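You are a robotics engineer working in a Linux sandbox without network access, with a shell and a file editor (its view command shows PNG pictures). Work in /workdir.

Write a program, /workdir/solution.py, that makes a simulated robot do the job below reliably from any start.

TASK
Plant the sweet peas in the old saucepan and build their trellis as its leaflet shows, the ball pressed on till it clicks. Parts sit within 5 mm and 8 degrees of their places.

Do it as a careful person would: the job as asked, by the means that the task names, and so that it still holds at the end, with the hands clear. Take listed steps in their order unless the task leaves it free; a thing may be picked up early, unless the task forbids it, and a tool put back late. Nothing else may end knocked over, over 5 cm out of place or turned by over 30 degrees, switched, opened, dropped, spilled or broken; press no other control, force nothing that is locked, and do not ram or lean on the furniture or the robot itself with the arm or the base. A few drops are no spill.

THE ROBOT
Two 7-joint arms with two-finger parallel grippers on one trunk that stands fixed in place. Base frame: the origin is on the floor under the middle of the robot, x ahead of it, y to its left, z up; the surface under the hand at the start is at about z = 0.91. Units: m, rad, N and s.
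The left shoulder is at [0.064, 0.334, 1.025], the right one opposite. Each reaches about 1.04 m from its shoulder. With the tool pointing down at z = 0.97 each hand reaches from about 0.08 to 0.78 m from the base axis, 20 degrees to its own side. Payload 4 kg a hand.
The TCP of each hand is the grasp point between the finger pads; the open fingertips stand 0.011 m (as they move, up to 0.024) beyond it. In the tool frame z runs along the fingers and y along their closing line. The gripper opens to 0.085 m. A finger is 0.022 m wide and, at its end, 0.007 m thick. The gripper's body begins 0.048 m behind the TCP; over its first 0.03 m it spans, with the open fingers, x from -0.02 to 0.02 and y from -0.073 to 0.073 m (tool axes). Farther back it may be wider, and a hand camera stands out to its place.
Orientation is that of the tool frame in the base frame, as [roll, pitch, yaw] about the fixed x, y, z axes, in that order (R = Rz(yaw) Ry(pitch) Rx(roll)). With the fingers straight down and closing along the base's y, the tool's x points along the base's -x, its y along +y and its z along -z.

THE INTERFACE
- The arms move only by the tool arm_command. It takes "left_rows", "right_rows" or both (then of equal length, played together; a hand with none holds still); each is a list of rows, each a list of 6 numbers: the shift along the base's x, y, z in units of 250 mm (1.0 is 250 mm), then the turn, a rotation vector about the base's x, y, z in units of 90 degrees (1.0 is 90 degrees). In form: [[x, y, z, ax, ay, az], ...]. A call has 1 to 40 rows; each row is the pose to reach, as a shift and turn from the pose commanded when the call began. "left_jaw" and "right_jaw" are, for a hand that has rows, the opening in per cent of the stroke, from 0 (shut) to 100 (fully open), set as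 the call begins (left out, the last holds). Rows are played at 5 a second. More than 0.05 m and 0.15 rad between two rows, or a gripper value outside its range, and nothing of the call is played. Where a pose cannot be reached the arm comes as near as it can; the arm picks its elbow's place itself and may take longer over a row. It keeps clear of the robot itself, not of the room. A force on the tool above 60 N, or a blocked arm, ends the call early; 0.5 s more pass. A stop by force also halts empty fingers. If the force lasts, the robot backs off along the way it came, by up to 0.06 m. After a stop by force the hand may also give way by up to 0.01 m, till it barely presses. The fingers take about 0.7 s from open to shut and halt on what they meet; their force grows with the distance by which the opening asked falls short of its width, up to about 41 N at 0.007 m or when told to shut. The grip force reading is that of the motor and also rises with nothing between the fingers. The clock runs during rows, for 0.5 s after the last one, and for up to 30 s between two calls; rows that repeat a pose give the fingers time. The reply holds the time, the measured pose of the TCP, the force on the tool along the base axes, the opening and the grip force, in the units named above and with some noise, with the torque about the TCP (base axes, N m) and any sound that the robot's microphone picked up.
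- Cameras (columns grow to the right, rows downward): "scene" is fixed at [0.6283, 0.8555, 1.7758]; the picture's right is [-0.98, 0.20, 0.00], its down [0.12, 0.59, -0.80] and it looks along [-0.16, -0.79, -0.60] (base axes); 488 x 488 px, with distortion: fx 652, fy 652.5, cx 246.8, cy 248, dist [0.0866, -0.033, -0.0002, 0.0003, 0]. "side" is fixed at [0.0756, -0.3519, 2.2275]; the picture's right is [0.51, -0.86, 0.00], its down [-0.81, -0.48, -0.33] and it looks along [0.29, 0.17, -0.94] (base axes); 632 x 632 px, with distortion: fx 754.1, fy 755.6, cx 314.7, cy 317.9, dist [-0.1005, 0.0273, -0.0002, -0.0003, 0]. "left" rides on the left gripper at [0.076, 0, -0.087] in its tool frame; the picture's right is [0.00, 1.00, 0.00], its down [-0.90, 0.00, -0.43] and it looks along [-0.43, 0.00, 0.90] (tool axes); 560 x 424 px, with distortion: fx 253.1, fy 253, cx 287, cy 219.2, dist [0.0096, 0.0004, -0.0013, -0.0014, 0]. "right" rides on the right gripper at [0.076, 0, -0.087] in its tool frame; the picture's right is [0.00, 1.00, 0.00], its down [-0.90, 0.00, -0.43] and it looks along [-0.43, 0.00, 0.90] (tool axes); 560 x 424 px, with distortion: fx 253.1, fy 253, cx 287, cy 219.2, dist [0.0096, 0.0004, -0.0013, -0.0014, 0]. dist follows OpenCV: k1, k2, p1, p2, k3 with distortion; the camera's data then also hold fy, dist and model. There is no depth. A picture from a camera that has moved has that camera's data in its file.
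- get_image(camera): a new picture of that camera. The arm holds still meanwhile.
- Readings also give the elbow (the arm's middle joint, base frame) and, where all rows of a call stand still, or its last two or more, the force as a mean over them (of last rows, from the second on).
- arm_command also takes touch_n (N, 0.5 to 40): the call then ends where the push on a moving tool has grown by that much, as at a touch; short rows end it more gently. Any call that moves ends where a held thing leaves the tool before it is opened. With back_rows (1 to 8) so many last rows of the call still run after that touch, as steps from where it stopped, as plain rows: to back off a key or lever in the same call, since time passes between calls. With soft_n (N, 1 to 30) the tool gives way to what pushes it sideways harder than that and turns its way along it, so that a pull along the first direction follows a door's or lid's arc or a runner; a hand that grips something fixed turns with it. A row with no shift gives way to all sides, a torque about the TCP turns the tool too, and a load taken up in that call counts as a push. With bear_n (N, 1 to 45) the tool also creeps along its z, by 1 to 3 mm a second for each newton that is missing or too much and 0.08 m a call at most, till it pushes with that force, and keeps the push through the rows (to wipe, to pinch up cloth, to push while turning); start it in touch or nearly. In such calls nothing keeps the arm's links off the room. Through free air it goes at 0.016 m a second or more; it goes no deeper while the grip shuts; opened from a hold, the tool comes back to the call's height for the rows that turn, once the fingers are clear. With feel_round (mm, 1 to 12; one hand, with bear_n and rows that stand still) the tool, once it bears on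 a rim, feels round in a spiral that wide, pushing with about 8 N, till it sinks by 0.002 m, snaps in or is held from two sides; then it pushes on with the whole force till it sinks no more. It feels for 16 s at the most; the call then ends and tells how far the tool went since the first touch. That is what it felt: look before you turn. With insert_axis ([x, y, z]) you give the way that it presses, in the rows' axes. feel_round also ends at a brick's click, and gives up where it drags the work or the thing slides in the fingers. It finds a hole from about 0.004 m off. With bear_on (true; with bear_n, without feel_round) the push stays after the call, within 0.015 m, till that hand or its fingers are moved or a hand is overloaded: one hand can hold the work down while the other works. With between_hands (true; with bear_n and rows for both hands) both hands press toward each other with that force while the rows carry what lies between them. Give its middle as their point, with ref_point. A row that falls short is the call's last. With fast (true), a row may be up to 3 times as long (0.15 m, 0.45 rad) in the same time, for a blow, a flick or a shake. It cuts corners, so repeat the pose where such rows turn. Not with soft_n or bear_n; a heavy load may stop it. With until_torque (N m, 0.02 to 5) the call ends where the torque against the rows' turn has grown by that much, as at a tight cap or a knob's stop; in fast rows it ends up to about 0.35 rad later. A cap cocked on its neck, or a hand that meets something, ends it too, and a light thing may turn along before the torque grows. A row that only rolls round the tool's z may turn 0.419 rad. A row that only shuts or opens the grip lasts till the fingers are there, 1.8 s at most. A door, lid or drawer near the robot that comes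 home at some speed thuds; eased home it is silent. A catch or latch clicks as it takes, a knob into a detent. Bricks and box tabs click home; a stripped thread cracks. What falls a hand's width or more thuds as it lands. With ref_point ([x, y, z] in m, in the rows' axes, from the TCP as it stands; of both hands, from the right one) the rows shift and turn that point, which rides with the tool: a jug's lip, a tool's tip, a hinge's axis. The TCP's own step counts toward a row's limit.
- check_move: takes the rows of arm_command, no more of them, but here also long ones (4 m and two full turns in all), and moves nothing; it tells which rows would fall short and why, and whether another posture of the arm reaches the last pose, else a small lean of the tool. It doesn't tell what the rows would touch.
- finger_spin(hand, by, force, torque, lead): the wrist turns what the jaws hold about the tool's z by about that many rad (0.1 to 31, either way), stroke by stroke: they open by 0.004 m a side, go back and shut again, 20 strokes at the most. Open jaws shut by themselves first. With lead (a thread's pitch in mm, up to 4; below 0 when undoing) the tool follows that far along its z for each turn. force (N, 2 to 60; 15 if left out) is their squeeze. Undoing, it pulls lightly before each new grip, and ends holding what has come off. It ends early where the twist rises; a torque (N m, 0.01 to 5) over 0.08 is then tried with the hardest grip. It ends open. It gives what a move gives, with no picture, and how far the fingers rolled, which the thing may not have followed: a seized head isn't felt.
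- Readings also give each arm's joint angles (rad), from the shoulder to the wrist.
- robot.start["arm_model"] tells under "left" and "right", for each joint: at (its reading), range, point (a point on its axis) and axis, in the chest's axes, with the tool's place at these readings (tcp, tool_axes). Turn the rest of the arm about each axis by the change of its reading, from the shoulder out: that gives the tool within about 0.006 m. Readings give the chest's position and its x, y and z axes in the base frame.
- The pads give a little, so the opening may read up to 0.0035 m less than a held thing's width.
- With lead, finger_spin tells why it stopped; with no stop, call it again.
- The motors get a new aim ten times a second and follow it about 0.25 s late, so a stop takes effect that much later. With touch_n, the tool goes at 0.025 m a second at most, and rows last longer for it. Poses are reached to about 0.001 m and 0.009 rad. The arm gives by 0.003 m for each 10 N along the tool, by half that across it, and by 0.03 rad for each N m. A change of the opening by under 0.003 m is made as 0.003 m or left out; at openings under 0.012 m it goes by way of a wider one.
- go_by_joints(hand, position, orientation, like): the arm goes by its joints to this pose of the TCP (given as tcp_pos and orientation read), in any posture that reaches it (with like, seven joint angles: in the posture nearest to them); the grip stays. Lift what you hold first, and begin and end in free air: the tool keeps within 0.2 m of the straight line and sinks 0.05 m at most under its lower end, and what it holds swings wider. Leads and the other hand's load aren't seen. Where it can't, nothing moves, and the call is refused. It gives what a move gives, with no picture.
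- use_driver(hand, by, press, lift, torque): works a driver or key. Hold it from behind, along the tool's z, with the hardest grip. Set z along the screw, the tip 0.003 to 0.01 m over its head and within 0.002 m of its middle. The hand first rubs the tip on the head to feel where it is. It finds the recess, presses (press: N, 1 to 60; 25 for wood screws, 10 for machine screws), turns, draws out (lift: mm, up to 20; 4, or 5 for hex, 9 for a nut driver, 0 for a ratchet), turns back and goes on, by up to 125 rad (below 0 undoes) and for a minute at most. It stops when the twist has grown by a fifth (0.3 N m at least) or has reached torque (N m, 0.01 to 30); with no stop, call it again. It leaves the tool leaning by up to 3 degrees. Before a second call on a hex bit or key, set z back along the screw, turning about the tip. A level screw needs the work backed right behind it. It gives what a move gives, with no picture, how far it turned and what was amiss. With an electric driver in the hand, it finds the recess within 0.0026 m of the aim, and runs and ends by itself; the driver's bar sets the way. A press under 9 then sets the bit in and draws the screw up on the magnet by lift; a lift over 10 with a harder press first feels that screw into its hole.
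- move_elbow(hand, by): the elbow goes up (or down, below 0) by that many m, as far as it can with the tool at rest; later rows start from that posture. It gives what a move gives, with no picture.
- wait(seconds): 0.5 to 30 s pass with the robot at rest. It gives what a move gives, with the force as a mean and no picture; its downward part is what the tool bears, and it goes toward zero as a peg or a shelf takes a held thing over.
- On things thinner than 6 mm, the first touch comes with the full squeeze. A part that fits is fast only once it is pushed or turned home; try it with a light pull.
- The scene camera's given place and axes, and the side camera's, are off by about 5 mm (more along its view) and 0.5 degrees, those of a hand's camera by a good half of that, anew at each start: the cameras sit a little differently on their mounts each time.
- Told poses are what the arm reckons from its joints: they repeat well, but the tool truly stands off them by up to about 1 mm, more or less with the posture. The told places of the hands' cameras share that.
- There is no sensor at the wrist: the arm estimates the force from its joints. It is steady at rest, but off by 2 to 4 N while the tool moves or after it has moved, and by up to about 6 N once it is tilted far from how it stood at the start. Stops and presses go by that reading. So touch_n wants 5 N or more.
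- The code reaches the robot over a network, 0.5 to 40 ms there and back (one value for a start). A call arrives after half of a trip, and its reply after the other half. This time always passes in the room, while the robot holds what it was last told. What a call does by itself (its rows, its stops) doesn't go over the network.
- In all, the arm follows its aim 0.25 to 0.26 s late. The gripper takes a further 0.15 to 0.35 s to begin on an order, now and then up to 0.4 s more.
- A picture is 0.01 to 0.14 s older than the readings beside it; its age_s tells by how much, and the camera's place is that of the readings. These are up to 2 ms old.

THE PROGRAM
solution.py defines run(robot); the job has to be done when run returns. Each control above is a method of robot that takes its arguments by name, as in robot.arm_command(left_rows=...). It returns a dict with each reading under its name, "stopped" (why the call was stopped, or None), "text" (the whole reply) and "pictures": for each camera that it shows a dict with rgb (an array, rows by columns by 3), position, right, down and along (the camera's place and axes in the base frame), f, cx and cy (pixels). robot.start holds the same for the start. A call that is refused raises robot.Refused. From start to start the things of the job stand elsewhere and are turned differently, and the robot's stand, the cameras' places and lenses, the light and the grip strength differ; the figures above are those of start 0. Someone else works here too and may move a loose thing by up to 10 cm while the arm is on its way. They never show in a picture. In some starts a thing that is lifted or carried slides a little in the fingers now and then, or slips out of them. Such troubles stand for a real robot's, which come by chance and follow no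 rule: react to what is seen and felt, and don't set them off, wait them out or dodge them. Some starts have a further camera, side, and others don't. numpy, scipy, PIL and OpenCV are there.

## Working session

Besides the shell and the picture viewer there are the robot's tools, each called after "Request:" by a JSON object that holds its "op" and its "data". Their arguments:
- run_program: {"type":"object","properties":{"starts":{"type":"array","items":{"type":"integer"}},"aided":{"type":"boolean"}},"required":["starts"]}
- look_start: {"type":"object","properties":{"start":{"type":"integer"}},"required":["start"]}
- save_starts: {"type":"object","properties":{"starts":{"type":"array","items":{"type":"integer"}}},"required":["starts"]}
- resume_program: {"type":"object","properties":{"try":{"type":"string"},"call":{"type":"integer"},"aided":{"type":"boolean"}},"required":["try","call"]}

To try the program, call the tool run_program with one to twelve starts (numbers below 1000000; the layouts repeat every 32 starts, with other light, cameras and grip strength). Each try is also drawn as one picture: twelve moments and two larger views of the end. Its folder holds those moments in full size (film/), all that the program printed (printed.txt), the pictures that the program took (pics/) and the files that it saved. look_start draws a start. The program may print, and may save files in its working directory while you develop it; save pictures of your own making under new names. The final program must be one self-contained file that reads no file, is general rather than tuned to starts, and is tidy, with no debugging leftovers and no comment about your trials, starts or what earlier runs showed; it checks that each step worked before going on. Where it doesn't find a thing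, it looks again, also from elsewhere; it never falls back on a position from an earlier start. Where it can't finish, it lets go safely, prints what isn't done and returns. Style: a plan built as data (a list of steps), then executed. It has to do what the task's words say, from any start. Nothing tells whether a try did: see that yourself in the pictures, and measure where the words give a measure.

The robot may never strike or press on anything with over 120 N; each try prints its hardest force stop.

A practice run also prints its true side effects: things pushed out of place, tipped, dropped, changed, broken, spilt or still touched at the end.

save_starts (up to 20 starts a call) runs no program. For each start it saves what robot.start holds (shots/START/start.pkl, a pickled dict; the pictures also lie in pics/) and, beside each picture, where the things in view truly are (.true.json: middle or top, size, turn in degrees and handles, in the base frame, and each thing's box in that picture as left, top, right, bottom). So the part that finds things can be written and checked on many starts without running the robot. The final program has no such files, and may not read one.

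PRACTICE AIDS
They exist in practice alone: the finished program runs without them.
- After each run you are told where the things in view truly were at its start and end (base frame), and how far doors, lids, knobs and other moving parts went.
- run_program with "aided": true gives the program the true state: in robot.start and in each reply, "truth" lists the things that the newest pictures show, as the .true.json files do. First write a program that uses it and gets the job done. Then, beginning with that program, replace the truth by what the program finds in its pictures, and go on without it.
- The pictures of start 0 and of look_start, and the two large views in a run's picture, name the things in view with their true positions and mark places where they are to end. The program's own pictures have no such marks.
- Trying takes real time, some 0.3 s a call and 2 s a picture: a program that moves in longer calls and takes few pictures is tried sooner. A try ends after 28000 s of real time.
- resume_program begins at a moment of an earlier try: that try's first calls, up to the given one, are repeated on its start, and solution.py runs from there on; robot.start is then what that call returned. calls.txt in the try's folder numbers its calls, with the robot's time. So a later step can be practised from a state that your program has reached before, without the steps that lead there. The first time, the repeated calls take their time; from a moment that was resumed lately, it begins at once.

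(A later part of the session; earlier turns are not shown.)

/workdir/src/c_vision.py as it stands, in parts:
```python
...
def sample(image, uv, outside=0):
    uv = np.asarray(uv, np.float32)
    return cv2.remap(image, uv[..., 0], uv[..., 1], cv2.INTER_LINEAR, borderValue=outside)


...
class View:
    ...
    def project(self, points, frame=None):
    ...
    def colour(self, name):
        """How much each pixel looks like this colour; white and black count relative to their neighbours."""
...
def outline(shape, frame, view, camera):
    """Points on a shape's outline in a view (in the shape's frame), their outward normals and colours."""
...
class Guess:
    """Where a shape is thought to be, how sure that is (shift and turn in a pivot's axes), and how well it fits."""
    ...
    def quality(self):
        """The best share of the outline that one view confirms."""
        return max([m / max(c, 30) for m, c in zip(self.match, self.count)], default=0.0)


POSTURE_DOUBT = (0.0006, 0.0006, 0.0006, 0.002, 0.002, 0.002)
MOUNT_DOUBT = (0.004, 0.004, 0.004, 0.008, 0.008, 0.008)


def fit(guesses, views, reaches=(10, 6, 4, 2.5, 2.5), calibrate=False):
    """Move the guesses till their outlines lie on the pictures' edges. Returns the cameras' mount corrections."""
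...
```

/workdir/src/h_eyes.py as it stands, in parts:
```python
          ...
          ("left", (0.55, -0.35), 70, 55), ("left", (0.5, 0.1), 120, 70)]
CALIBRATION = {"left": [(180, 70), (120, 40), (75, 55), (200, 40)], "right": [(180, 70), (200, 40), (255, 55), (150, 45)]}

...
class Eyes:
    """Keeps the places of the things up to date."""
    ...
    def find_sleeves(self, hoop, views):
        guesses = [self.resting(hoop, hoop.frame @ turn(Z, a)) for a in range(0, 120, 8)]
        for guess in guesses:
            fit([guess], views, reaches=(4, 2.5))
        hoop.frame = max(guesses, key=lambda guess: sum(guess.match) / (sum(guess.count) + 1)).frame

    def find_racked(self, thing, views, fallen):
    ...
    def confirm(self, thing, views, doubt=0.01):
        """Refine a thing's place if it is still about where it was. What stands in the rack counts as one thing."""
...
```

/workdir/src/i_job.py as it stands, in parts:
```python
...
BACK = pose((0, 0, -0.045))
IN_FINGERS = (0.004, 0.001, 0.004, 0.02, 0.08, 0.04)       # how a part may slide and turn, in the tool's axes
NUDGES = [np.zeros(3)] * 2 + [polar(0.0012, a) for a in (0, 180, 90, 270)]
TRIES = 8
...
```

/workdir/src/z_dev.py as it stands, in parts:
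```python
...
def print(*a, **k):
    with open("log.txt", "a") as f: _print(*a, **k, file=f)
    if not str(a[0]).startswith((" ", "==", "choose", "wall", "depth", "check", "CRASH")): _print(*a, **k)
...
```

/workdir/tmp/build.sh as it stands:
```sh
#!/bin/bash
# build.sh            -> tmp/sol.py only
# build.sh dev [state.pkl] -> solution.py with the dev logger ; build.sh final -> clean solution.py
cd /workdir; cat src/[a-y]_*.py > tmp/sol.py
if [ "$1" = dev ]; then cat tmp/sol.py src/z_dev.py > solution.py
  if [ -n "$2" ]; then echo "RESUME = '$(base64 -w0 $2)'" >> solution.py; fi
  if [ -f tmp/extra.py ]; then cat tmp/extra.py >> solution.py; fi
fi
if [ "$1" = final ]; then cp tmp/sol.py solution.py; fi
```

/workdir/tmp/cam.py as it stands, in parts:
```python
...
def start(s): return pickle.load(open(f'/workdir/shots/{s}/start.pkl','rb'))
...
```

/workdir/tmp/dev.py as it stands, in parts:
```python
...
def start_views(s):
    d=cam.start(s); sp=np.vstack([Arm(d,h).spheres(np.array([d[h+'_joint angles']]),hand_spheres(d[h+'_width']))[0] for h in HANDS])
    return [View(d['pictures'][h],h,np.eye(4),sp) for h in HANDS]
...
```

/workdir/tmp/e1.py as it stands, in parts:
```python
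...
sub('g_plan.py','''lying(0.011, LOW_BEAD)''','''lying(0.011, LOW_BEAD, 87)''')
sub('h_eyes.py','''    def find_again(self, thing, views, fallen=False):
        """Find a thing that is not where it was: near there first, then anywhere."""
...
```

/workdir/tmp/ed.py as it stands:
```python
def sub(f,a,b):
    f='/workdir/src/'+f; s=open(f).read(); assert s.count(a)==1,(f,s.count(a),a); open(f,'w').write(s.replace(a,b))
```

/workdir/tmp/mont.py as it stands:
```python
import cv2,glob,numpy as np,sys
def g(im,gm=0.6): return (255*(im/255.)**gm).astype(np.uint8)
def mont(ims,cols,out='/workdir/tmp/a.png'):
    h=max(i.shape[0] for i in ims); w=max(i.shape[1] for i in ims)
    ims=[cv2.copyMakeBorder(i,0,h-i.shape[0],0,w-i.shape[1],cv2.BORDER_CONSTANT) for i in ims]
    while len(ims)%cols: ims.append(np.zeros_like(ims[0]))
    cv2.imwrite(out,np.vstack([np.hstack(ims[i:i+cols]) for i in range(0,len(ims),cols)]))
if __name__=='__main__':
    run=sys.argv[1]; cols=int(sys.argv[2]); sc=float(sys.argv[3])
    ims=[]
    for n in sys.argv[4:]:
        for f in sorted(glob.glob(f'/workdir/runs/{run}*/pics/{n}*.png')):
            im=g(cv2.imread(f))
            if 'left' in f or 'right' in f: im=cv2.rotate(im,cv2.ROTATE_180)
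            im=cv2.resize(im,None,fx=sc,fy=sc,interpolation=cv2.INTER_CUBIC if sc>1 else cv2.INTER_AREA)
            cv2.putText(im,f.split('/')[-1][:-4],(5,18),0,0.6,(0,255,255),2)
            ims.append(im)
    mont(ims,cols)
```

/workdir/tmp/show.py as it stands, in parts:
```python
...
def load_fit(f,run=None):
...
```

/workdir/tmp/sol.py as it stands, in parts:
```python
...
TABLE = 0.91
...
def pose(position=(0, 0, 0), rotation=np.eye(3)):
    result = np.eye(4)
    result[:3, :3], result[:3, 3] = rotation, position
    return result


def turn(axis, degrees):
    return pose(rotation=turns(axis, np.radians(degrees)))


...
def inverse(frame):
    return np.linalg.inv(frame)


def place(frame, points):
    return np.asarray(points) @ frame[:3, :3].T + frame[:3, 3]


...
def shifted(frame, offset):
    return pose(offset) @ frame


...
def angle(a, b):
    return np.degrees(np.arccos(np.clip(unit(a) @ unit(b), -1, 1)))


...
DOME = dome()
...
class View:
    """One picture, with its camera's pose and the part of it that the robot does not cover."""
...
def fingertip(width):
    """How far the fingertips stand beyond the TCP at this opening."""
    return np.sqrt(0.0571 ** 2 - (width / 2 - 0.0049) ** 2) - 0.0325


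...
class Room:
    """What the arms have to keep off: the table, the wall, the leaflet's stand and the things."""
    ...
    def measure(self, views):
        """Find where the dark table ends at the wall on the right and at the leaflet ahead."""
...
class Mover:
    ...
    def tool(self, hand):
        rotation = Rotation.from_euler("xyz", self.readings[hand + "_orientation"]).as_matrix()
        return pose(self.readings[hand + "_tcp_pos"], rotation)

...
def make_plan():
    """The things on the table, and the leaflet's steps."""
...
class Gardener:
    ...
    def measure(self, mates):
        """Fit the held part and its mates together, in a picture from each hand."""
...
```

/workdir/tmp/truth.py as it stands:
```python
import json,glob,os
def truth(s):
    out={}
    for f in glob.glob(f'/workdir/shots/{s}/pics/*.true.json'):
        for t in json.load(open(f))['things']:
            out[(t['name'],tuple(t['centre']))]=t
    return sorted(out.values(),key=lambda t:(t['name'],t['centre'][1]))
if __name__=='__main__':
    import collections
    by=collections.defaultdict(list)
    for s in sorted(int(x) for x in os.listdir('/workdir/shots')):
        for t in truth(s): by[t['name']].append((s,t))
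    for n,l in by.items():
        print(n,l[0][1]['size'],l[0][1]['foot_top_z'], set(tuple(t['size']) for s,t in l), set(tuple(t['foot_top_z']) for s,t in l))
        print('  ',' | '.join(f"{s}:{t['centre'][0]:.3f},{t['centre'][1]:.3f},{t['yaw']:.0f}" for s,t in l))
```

```bash
cd /workdir/tmp; python mont.py 021_ 2 1.2 3; python - <<'E'
from sol import *
np.set_printoptions(precision=3,suppress=True)
things,steps=make_plan(); top=things[8]
T=pose([0.2576, -0.045, 1.1023],Rotation.from_euler('xyz',[-2.112, -0.55, 0.44]).as_matrix())
g=top.grips[3]; P=T@inverse(g.tool); print(angle(P[:3,2],Z), place(P,DOME.middle), place(P,DOME.cloud)[:,2].min(), T)
E
```

```text
47.14445500680084 [ 0.257 -0.009  1.088] 1.0187793566671894 [[ 0.771  0.625 -0.121  0.258]
 [ 0.363 -0.275  0.89  -0.045]
 [ 0.523 -0.731 -0.439  1.102]
 [ 0.     0.     0.     1.   ]]
```

View /workdir/tmp/a.png

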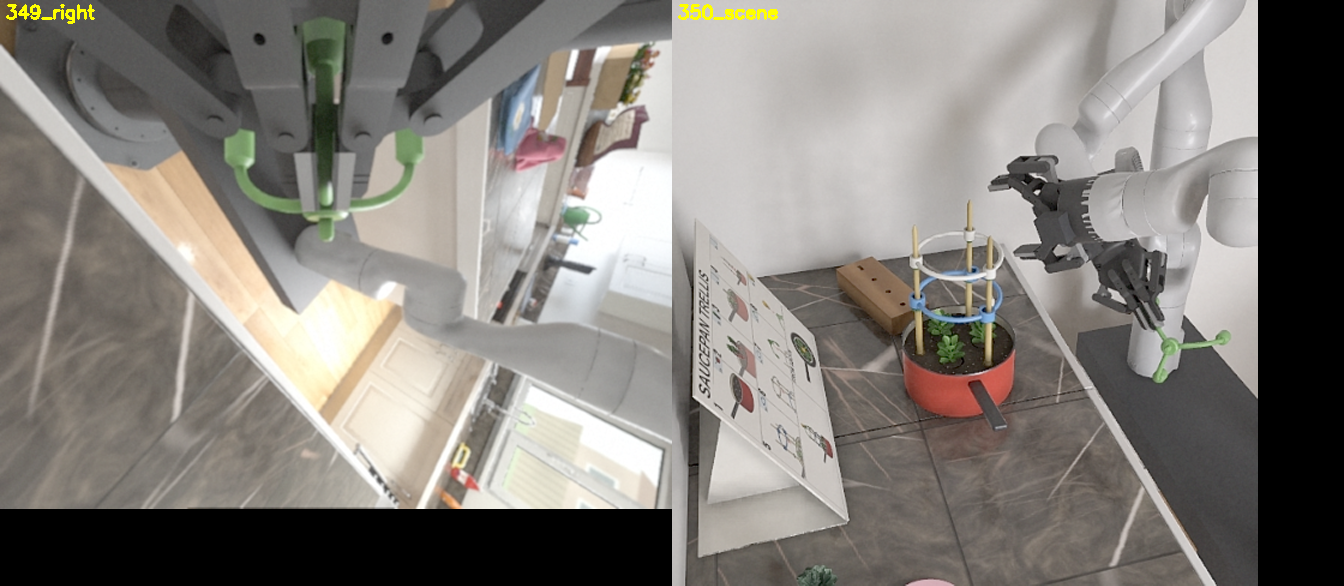

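```bash
cd /workdir; cat > tmp/qual.py <<'E'
import re,sys,glob,collections,numpy as np
Q=collections.defaultdict(list)
for pat in sys.argv[1:]:
  for f in sorted(glob.glob(f'/workdir/runs/{pat}*/log.txt')):
    for l in open(f):
        m=re.match(r'  fit (\d+)_(\w+?)_\d+: (.*)',l)
        if not m: continue
        for k,p in enumerate(m[3].split('; ')):
            n=p.split()[0]; qs=[int(a)/max(int(b),30) for a,b in re.findall(r'(\d+)/(\d+)',p)]; d=[float(x) for x in re.findall(r'-?\d+\.\d',p)]
            Q[m[2],n,min(k,1)].append((max(qs),min(qs),np.linalg.norm(d[:3]),np.linalg.norm(d[3:]),f.split('/')[3][:3]+'s'+f.split('/')[3].split('start')[1]+'#'+m[1]))
for k,v in sorted(Q.items()):
    v.sort(); print(k,len(v),'q',' '.join(f'{x[0]:.2f}({x[4]})' for x in v[:2]),f'med {v[len(v)//2][0]:.2f}', 'max shift %.1f(%s)'%max((x[2],x[4]) for x in v),'turn %.1f(%s)'%max((x[3],x[4]) for x in v))
E
python tmp/qual.py 020_start1 020_start4 019; grep -h "^check" runs/020_*/log.txt | awk '{$1="";print}' | sort | cut -c1-110 | head -50
```

```text
('check', 'BALL', 0) 4 q 0.15(019s2#334) 1.00(020s11#409) med 1.00 max shift 4.1(019s2#334) turn 2.1(020s1#328)
('check', 'BLUE_HOOP', 0) 4 q 0.92(020s4#269) 0.95(020s1#244) med 0.98 max shift 1.4(020s1#244) turn 0.4(020s4#269)
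('check', 'CANE', 0) 12 q 0.75(019s2#191) 0.78(019s2#163) med 0.89 max shift 4.1(020s11#238) turn 0.5(019s2#191)
('check', 'DOME', 0) 4 q 0.94(020s1#302) 0.95(020s11#358) med 0.97 max shift 1.1(020s11#358) turn 0.4(020s1#302)
('check', 'LABEL', 0) 4 q 0.91(020s1#140) 1.00(020s11#158) med 1.00 max shift 4.3(020s11#158) turn 3.5(020s1#140)
('check', 'SEEDLING', 0) 12 q 0.83(020s1#112) 0.86(019s2#083) med 0.93 max shift 3.3(019s2#083) turn 0.9(020s4#091)
('check', 'WHITE_HOOP', 0) 4 q 0.64(020s11#329) 0.81(019s2#275) med 0.83 max shift 2.0(019s2#275) turn 0.6(020s1#276)
('confirm', '?', 0) 18 q 0.77(020s1#118) 0.84(019s2#114) med 0.91 max shift 2.7(020s4#217) turn 1.9(020s4#217)
('confirm', 'BALL', 0) 6 q 0.91(020s11#387) 0.91(020s4#334) med 0.97 max shift 1.0(020s4#334) turn 9.0(020s11#366)
('confirm', 'BLUE_HOOP', 0) 4 q 0.83(020s1#221) 0.88(020s4#245) med 0.89 max shift 2.2(020s11#276) turn 0.2(020s11#276)
('confirm', 'DOME', 0) 4 q 0.73(020s11#335) 0.82(019s2#280) med 0.90 max shift 0.9(020s4#306) turn 0.1(020s4#306)
('confirm', 'SEEDLING', 0) 12 q 0.67(019s2#036) 0.88(020s1#066) med 0.93 max shift 0.9(019s2#036) turn 1.9(019s2#062)
('confirm', 'WHITE_HOOP', 0) 4 q 0.89(020s11#306) 0.93(020s1#249) med 0.94 max shift 2.5(019s2#250) turn 0.7(020s1#249)
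('measure', 'ALL_MARKS', 1) 9 q 0.66(020s11#065) 0.73(020s1#051) med 0.86 max shift 0.9(020s11#062) turn 0.1(020s11#062)
('measure', 'BALL', 0) 9 q 0.86(020s11#401) 0.87(019s2#322) med 0.92 max shift 2.6(020s11#372) turn 1.6(020s1#317)
('measure', 'BLUE_HOOP', 0) 8 q 0.93(019s2#233) 0.94(020s11#288) med 0.96 max shift 1.4(020s11#288) turn 0.6(020s11#288)
('measure', 'CANE', 0) 37 q 0.77(020s11#214) 0.81(020s1#183) med 0.89 max shift 5.7(020s4#188) turn 1.8(020s11#174)
('measure', 'CANE', 1) 75 q 0.59(020s1#291) 0.59(020s1#262) med 0.79 max shift 2.1(020s11#288) turn 0.7(019s2#233)
('measure', 'DOME', 0) 8 q 0.93(019s2#296) 0.95(020s11#347) med 0.97 max shift 2.4(020s11#347) turn 0.6(019s2#293)
('measure', 'DOME', 1) 8 q 0.93(020s4#344) 0.94(020s4#347) med 0.97 max shift 1.1(020s4#344) turn 0.4(020s4#347)
('measure', 'LABEL', 0) 9 q 0.62(019s2#127) 0.67(020s11#146) med 0.87 max shift 2.8(020s11#149) turn 1.0(019s2#130)
('measure', 'SEEDLING', 0) 26 q 0.56(019s2#047) 0.58(020s1#051) med 0.63 max shift 3.5(019s2#047) turn 0.6(020s11#062)
('measure', 'SMALL_MARKS', 1) 63 q 0.38(020s11#174) 0.39(020s11#207) med 0.68 max shift 2.2(020s11#218) turn 0.8(020s11#214)
('measure', 'WHITE_HOOP', 0) 9 q 0.53(020s11#321) 0.54(020s11#318) med 0.69 max shift 2.6(020s1#262) turn 0.6(020s1#262)
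 ball 1.0 [ 0.0003 0.0015 0.0011 -0.0019 -0.0093 0.2805]
 ball 1.0 [ 0.0005 0.0007 0.0017 -0.0014 -0.0099 0.5101]
 ball 1.0 [-0.0011 -0.0005 0.0014 -0.0124 0.0009 0.8006]
 blue hoop 0.9267311336109473 [-0.0009 0.0009 0.0015 -0.0044 0.0032 -0.0019]
 blue hoop 0.9339539664132255 [ 0.0003 0.001 0.0015 0.0016 0.0001 -0.065 ]
 blue hoop 0.9512493678501674 [-0.0009 0.0009 0.0017 -0.0022 0.0005 -0.016 ]
 blue hoop 0.9798994974874372 [-0.0007 0.0012 0.001 -0.0035 -0.0027 0.013 ]
 cane 1 0.8268710706360947 [-0. 0.0004 0.0019 -0.0002 0.0037 0.778 ]
 cane 1 0.8925400575002035 [ 0.0007 0.0014 0.0007 -0.0001 -0.0065 0.5269]
 cane 1 0.9044021144057766 [ 0.0003 -0.0001 0.0006 0.0049 -0.0037 0.5269]
 cane 1 0.9188175128337523 [-0. 0.0001 0.0003 -0.001 -0.0009 -0.0041]
 cane 2 0.7830875554733728 [-0.0001 -0.0007 0.0011 -0.0005 0.0043 0.5274]
 cane 2 0.8345895487728953 [-0.0001 0.0007 0.0004 -0.0005 -0.0003 0.5231]
 cane 2 0.8759637802683246 [ 0.0008 0.002 0.0017 -0.0039 0.0002 0.793 ]
 cane 2 0.9040450141543434 [-0.0001 0.0001 0.0005 -0.0013 -0.0008 0.5401]
 cane 3 0.8731689453125 [ 0.0009 0.0014 0.0016 -0.0064 -0.006 0.7784]
 cane 3 0.8858599708193824 [ 0.0018 0.0003 0.0014 -0.0024 0.0049 0.7681]
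 cane 3 0.890852803769319 [-0.0004 -0.0002 0.0008 -0. 0.0028 0.781 ]
 cane 3 0.9015762041199882 [ 0.0001 -0.0001 0.0004 -0.0037 -0.0022 -0.0098]
 dome 0.016284755106722372 [ 0.0004 0.0038 0.005 0.0048 0.0011 -0.0136]
 dome 0.9432302162524832 [-0.0002 0.0019 -0.0006 -0.0015 0.0038 -0.0088]
 dome 0.9529085872576177 [-0.0002 0.0001 -0.001 -0.0051 -0.0029 -2.0852]
 dome 0.9657701711491442 [-0.0005 0.0012 -0.0003 -0.0025 0.0006 -0.0058]
 label 0.8974399940640319 [-0.0003 0.001 0.0006 -0.0094 -0.0002 0.0203]
 label 0.9091679629157571 [ 0.0007 -0.0012 -0.0007 -0.0123 -0.0007 0.0571]
 label 1.0 [-0.001 0.0001 -0.0009 -0.0012 0.0003 0.0326]
 label 1.0 [-0.0015 0.0003 -0.0002 -0.0006 0.0058 -0.007 ]
 seedling 1 0.8288828769576884 [-0.0004 0.0006 0.0016 0.005 0.0045 0.259 ]
 seedling 1 0.864406779661017 [ 0.0014 -0.0009 0.0013 -0.0088 0.0075 -0.2607]
 seedling 1 0.9397352615205368 [ 0.0011 0.0002 0.0016 -0.0046 0.0107 -0.5257]
 seedling 1 0.9651643312894381 [-0.0001 -0.0004 0.0014 -0.0045 0.0011 0.5244]
 seedling 2 0.8729571326304291 [-0.0003 0.0002 0.002 0.003 0.0022 0.527 ]
 seedling 2 0.9263914489746093 [ 0.0008 -0.0002 0.0013 -0.0005 0.0089 0.2614]
 seedling 2 0.9515439643234503 [-0.0004 0.0004 0.002 -0.0023 -0.005 -0.5237]
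 seedling 2 0.9754646165030343 [ 0.0006 0. 0.0003 0.0008 -0.0045 -0.2648]
 seedling 3 0.8799646817720853 [ 0.0008 0.0003 0.0023 -0.0014 0.0073 0.0027]
 seedling 3 0.888125126178448 [-0.0001 -0.0003 0.0024 -0.0056 0.0023 0.2602]
 seedling 3 0.9198087296395931 [ 0.0009 0.0005 0.0014 -0.0077 0.0007 -0.522 ]
 seedling 3 0.9350252653423109 [0.001 0.0001 0.0024 0.0005 0.004 0.2576]
 white hoop 0.6443476043971239 [-0.0005 0.0004 -0.0011 0.0072 -0.0007 2.0957]
 white hoop 0.8266268701995978 [ 0.0016 0.001 -0.0011 -0.0014 0.0015 2.0928]
 white hoop 0.8287294449344758 [ 0. 0.0008 -0.0006 -0.008 0.0013 -2.1001]
 white hoop 0.9335743172820908 [ 0.0001 0.0007 -0.0008 0.0031 0.0009 2.0842]
```

```bash
cd /workdir; cat >> src/c_vision.py <<'E'


def search_fingers(shape, pads, frame, views, number=3):
    """The likeliest poses of a shape that may have slid or turned between two pads (y is their closing line)."""
    steps = np.arange(-0.024, 0.025, 0.003)
    slides = np.array(list(product(steps, [0], steps))) @ pads[:3, :3].T
    turned = [pads @ turn(Y, degrees) @ inverse(pads) @ frame for degrees in range(-90, 91, 3)]
    scores, seen = np.zeros((2, len(turned), len(slides)))
    for (k, candidate), view in product(enumerate(turned), views):
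        points, normals, colours = (values[::4] for values in outline(shape, candidate, view, view.frame))
        for name in set(colours):
            uv = view.project(place(candidate, points[colours == name]) + slides[:, None])[0]
            inner, outer = uv - 3 * normals[colours == name], uv + 3 * normals[colours == name]
            free = sample(view.free, inner) * sample(view.free, outer)
            scores[k] += (free * np.clip(sample(view.colour(name), inner) - sample(view.colour(name), outer), 0, 0.7)).sum(1)
            seen[k] += free.sum(1)
    scores, found = scores / (seen + 15), []
    for _ in range(number):
        k, best = np.unravel_index(scores.argmax(), scores.shape)
        found.append(shifted(turned[k], slides[best]))
        scores[max(k - 2, 0):k + 3, np.linalg.norm(slides - slides[best], axis=1) < 0.005] = -1
    return found
E
cd tmp; cat > e2.py <<'E'
from ed import sub
sub('c_vision.py','''        return max([m / max(c, 30) for m, c in zip(self.match, self.count)], default=0.0)
''','''        return max([m / max(c, 30) for m, c in zip(self.match, self.count)], default=0.0)

    @property
    def share(self):
        """The share of the outline that all views together confirm."""
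        return sum(self.match) / (sum(self.count) + 20)
''')
sub('h_eyes.py','''max(guesses, key=lambda guess: sum(guess.match) / (sum(guess.count) + 1)).frame
''','''max(guesses, key=lambda guess: guess.share).frame

    @staticmethod
    def find_in_fingers(shape, tool, in_tool, width, views):
        """The best guess for a held part; that it has not moved in the fingers is believed more readily."""
        pads = tool @ pose((fingertip(width) - 0.006) * Z)
        frames = [tool @ in_tool] + search_fingers(shape, pads, tool @ in_tool, views)
        guesses = [Guess(shape, frame, IN_FINGERS, pads) for frame in frames]
        for guess in guesses:
            fit([guess], views)
        best = max(guesses, key=lambda guess: guess.share)
        return best if best.share > guesses[0].share + 0.06 else guesses[0]
''')
sub('i_job.py','''IN_FINGERS = (0.004, 0.001, 0.004, 0.02, 0.08, 0.04)       # how a part may slide and turn, in the tool's axes
''','')
sub('h_eyes.py','''CALIBRATION =''','''IN_FINGERS = (0.004, 0.001, 0.004, 0.02, 0.08, 0.04)       # how a part may slide and turn, in the tool's axes
CALIBRATION =''')
E
python e2.py; bash build.sh; cat > t11.py <<'E'
from show import *
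W={'SEEDLING':0.036,'LABEL':0.016,'CANE':0.008,'BLUE_HOOP':0.0244,'WHITE_HOOP':0.0186,'DOME':0.007,'BALL':0.03}
rng=np.random.default_rng(0)
for run in sys.argv[2:]:
  seen=set(); last=None
  for f in sorted(glob.glob(f'/workdir/runs/{run}/fit_*_measure*.pkl')):
    n=int(f.split('fit_')[1][:3])
    if last and n-last<14: continue
    last=n
    d=load_fit(f); name,_,_,tool=d['before'][0]; true=d['after'][0]; shape=d['shapes'][0]
    own=min(d['views'],key=lambda v:np.linalg.norm(v.frame[:3,3]-tool[:3,3])); pads=tool@pose((fingertip(W[name])-0.006)*Z); out=[]
    views=[own] if sys.argv[1]=='own' else d['views']; t0=time.time()
    for sl,deg in ((0,0),(0.008,0),(0.016,0),(0.004,12),(0.003,-40)):
        prior=shifted(pads@turn(Y,deg)@inverse(pads)@true,sl*Z)
        g=Eyes.find_in_fingers(shape,tool,inverse(tool)@prior,W[name],views); e=np.linalg.norm(place(g.frame,shape.sparse)-place(true,shape.sparse),axis=1).max()
        out.append(f'{1000*e:5.1f}/{g.share:.2f}')
    print(run,n,f'{name:10s}',*out,f'{(time.time()-t0)/5:.1f}s')
E
export OMP_NUM_THREADS=1 OPENBLAS_NUM_THREADS=1; python t11.py own 020_start1 020_start11 > f1.txt & python t11.py both 020_start1 020_start11 > f2.txt; wait; paste f1.txt <(cut -d' ' -f4- f2.txt)
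```

```text
020_start1 48 SEEDLING    62.4/0.56  58.4/0.57  58.3/0.57  57.3/0.57  42.5/0.56 0.1s	    0.5/0.46  58.4/0.51  58.3/0.51  61.7/0.49  42.4/0.52 0.2s
020_start1 76 SEEDLING     0.7/0.55   4.1/0.55  24.7/0.55  10.8/0.54  27.5/0.56 0.1s	    0.5/0.51   5.6/0.52  11.8/0.55  11.0/0.50  35.6/0.48 0.2s
020_start1 101 SEEDLING     1.2/0.50  21.4/0.52  53.4/0.54  37.6/0.52  31.0/0.50 0.1s	   15.9/0.53  16.2/0.55  22.2/0.54  19.0/0.55  37.3/0.49 0.2s
020_start1 128 LABEL        2.4/0.62  11.3/0.64  14.5/0.66   8.6/0.62  13.1/0.65 0.1s	       0.5/0.62   0.7/0.62   0.7/0.62   0.9/0.62   0.6/0.62 0.2s
020_start1 153 CANE         5.4/0.79   9.3/0.68  21.4/0.74   2.3/0.80   7.3/0.77 0.2s	        0.2/0.85   2.4/0.85   0.1/0.85   0.1/0.85   1.9/0.85 0.3s
020_start1 177 CANE         5.9/0.77  20.8/0.72  28.2/0.68   9.5/0.78  13.5/0.78 0.2s	        0.2/0.72   2.9/0.70   0.5/0.74   0.4/0.74   0.7/0.74 0.3s
020_start1 204 CANE         6.1/0.81  21.7/0.78  21.0/0.79   8.7/0.81  12.6/0.82 0.2s	        0.2/0.85   0.1/0.85   0.2/0.85   0.2/0.85   0.2/0.85 0.4s
020_start1 232 BLUE_HOOP    1.2/0.85   1.1/0.85   1.7/0.84   1.1/0.85   1.1/0.86 0.7s	   0.7/0.92   0.6/0.92   0.8/0.92   0.8/0.92   0.7/0.92 1.3s
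020_start1 262 WHITE_HOOP   0.4/0.67   0.6/0.66   0.3/0.67   0.4/0.67   0.4/0.67 0.7s	  0.2/0.46   0.7/0.44   0.2/0.46   0.2/0.46   0.2/0.46 1.4s
020_start1 291 DOME         0.7/0.88   0.8/0.88   0.9/0.88   0.8/0.88   0.8/0.88 0.5s	        0.2/0.92   0.1/0.92   0.3/0.92   0.3/0.92   0.2/0.92 1.4s
020_start1 317 BALL         1.8/0.75   0.6/0.74   1.9/0.75   0.4/0.74   3.9/0.74 0.1s	        0.1/0.79   0.2/0.79   0.4/0.79   0.2/0.79   0.4/0.79 0.2s
020_start11 62 SEEDLING     0.3/0.57  83.6/0.58  71.6/0.60  74.2/0.60  65.6/0.59 0.2s	   82.0/0.61  72.0/0.65  71.9/0.63  74.4/0.68  14.8/0.68 0.2s
020_start11 88 SEEDLING     0.4/0.48  27.3/0.59  43.7/0.59  50.7/0.58  19.6/0.55 0.1s	   24.4/0.58  27.2/0.59  27.6/0.57  51.2/0.59  19.2/0.56 0.2s
020_start11 113 SEEDLING    54.2/0.54   4.7/0.50  15.9/0.53  57.9/0.55  55.8/0.53 0.1s	    0.9/0.45   5.0/0.45  36.1/0.51  27.6/0.50  55.8/0.53 0.2s
020_start11 146 LABEL        5.8/0.64   6.0/0.63  17.0/0.65   5.5/0.64  20.8/0.64 0.1s	       1.2/0.49   4.1/0.46   2.6/0.49   2.6/0.49  13.9/0.42 0.2s
020_start11 171 CANE         2.5/0.82  18.0/0.84  22.6/0.84   6.4/0.85  20.4/0.83 0.2s	        1.0/0.83   8.4/0.78   1.1/0.82   1.1/0.82   0.4/0.84 0.3s
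020_start11 204 CANE         8.1/0.73  39.1/0.68  17.6/0.67  37.7/0.65  55.4/0.60 0.2s	        0.5/0.82   3.2/0.82   3.6/0.83   1.7/0.83   3.3/0.85 0.3s
020_start11 218 CANE         2.7/0.76   8.5/0.77  16.2/0.75  10.8/0.74  49.2/0.68 0.2s	        1.6/0.84   6.0/0.83  15.6/0.84  20.4/0.84   1.4/0.84 0.3s
020_start11 253 CANE         3.4/0.78  27.0/0.76   2.6/0.77   3.6/0.77  36.3/0.66 0.2s	        0.4/0.79   0.6/0.80   0.3/0.80   0.8/0.80   0.8/0.80 0.3s
020_start11 288 BLUE_HOOP    1.0/0.91   1.0/0.91   1.2/0.89   1.0/0.91   1.0/0.91 0.8s	   0.6/0.91   0.5/0.92   0.5/0.92   0.6/0.92   0.6/0.92 1.3s
020_start11 318 WHITE_HOOP   0.5/0.51   0.6/0.51   0.7/0.52   0.6/0.52   0.5/0.51 0.7s	  0.3/0.34   0.3/0.34   7.4/0.21   0.3/0.34   0.3/0.34 1.2s
020_start11 347 DOME         0.5/0.80   0.5/0.81   0.7/0.80   0.7/0.76   0.7/0.81 0.5s	        0.5/0.87   0.4/0.87   0.5/0.87   0.5/0.88   0.7/0.88 0.9s
020_start11 372 BALL         0.3/0.71   6.0/0.72  13.0/0.73   2.9/0.72   9.6/0.70 0.1s	        0.4/0.71   0.8/0.71   4.7/0.73   2.8/0.72   9.8/0.71 0.2s
020_start11 398 BALL         0.8/0.72   1.8/0.74   1.9/0.72   2.4/0.73   1.2/0.68 0.1s	        0.5/0.76   0.9/0.75   0.2/0.77   1.4/0.73   0.3/0.76 0.2s
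```

```bash
cd /workdir/tmp; cat > t12.py <<'E'
from dev import *
for n in (0,1,3,4,7,11,12):
    V=start_views(n); R=Room(); R.measure(V)
    xs,ys=np.meshgrid(np.arange(0.10,0.34,0.005),np.arange(-0.3,0.0,0.01),indexing='ij'); P=np.dstack([xs,ys,np.full(xs.shape,TABLE)])
    d=cam.start(n); v=View(d['pictures']['scene'],'left',np.eye(4),np.array([[0,0,-5,0.01,0]]))
    prof=np.median(sample(v.image.mean(2),v.project(P)[0]),1)
    print(n,f'back {R.back:.3f} brightest line x={xs[prof.argmax(),0]:.3f}',np.round(prof[::2]).astype(int))
E
python t12.py
```

```text
0 back 0.665 brightest line x=0.100 [129 127 122 107 105  85  70  42  34  33  31  30  29  27  29 129  95  47  46  40  40  31  29  29]
1 back 0.715 brightest line x=0.285 [ 44  45  66  88  89  85  83  56  42  41  38  34  34  34  34  33  28  28  39 130  51  46  45  42]
3 back 0.719 brightest line x=0.305 [ 35  36  36  71 103  91  84  77  71  48  36  35  34  33  34  33  34  30  30  30 126 133  44  45]
4 back 0.717 brightest line x=0.310 [ 46  46  46  47  47  46  46  46  45  44  43  41  40  39  36  36  34  34  72  87  90 165  96  60]
7 back 0.665 brightest line x=0.225 [ 30 112 108 107 117 102  96  88  81  77  72  69  83 128 111  85  41  41  41  41  39  40  41  39]
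11 back 0.613 brightest line x=0.215 [ 47  47  45  46  48  96  98 101  91  79  52  85 115  48  52  61  57  53  48  48  51  51  51  50]
12 back 0.663 brightest line x=0.245 [ 49  93  97 104  98  93  56  54  56  55  40  37  36  36 117 125  47  54  40  46  50  50  46  48]
```

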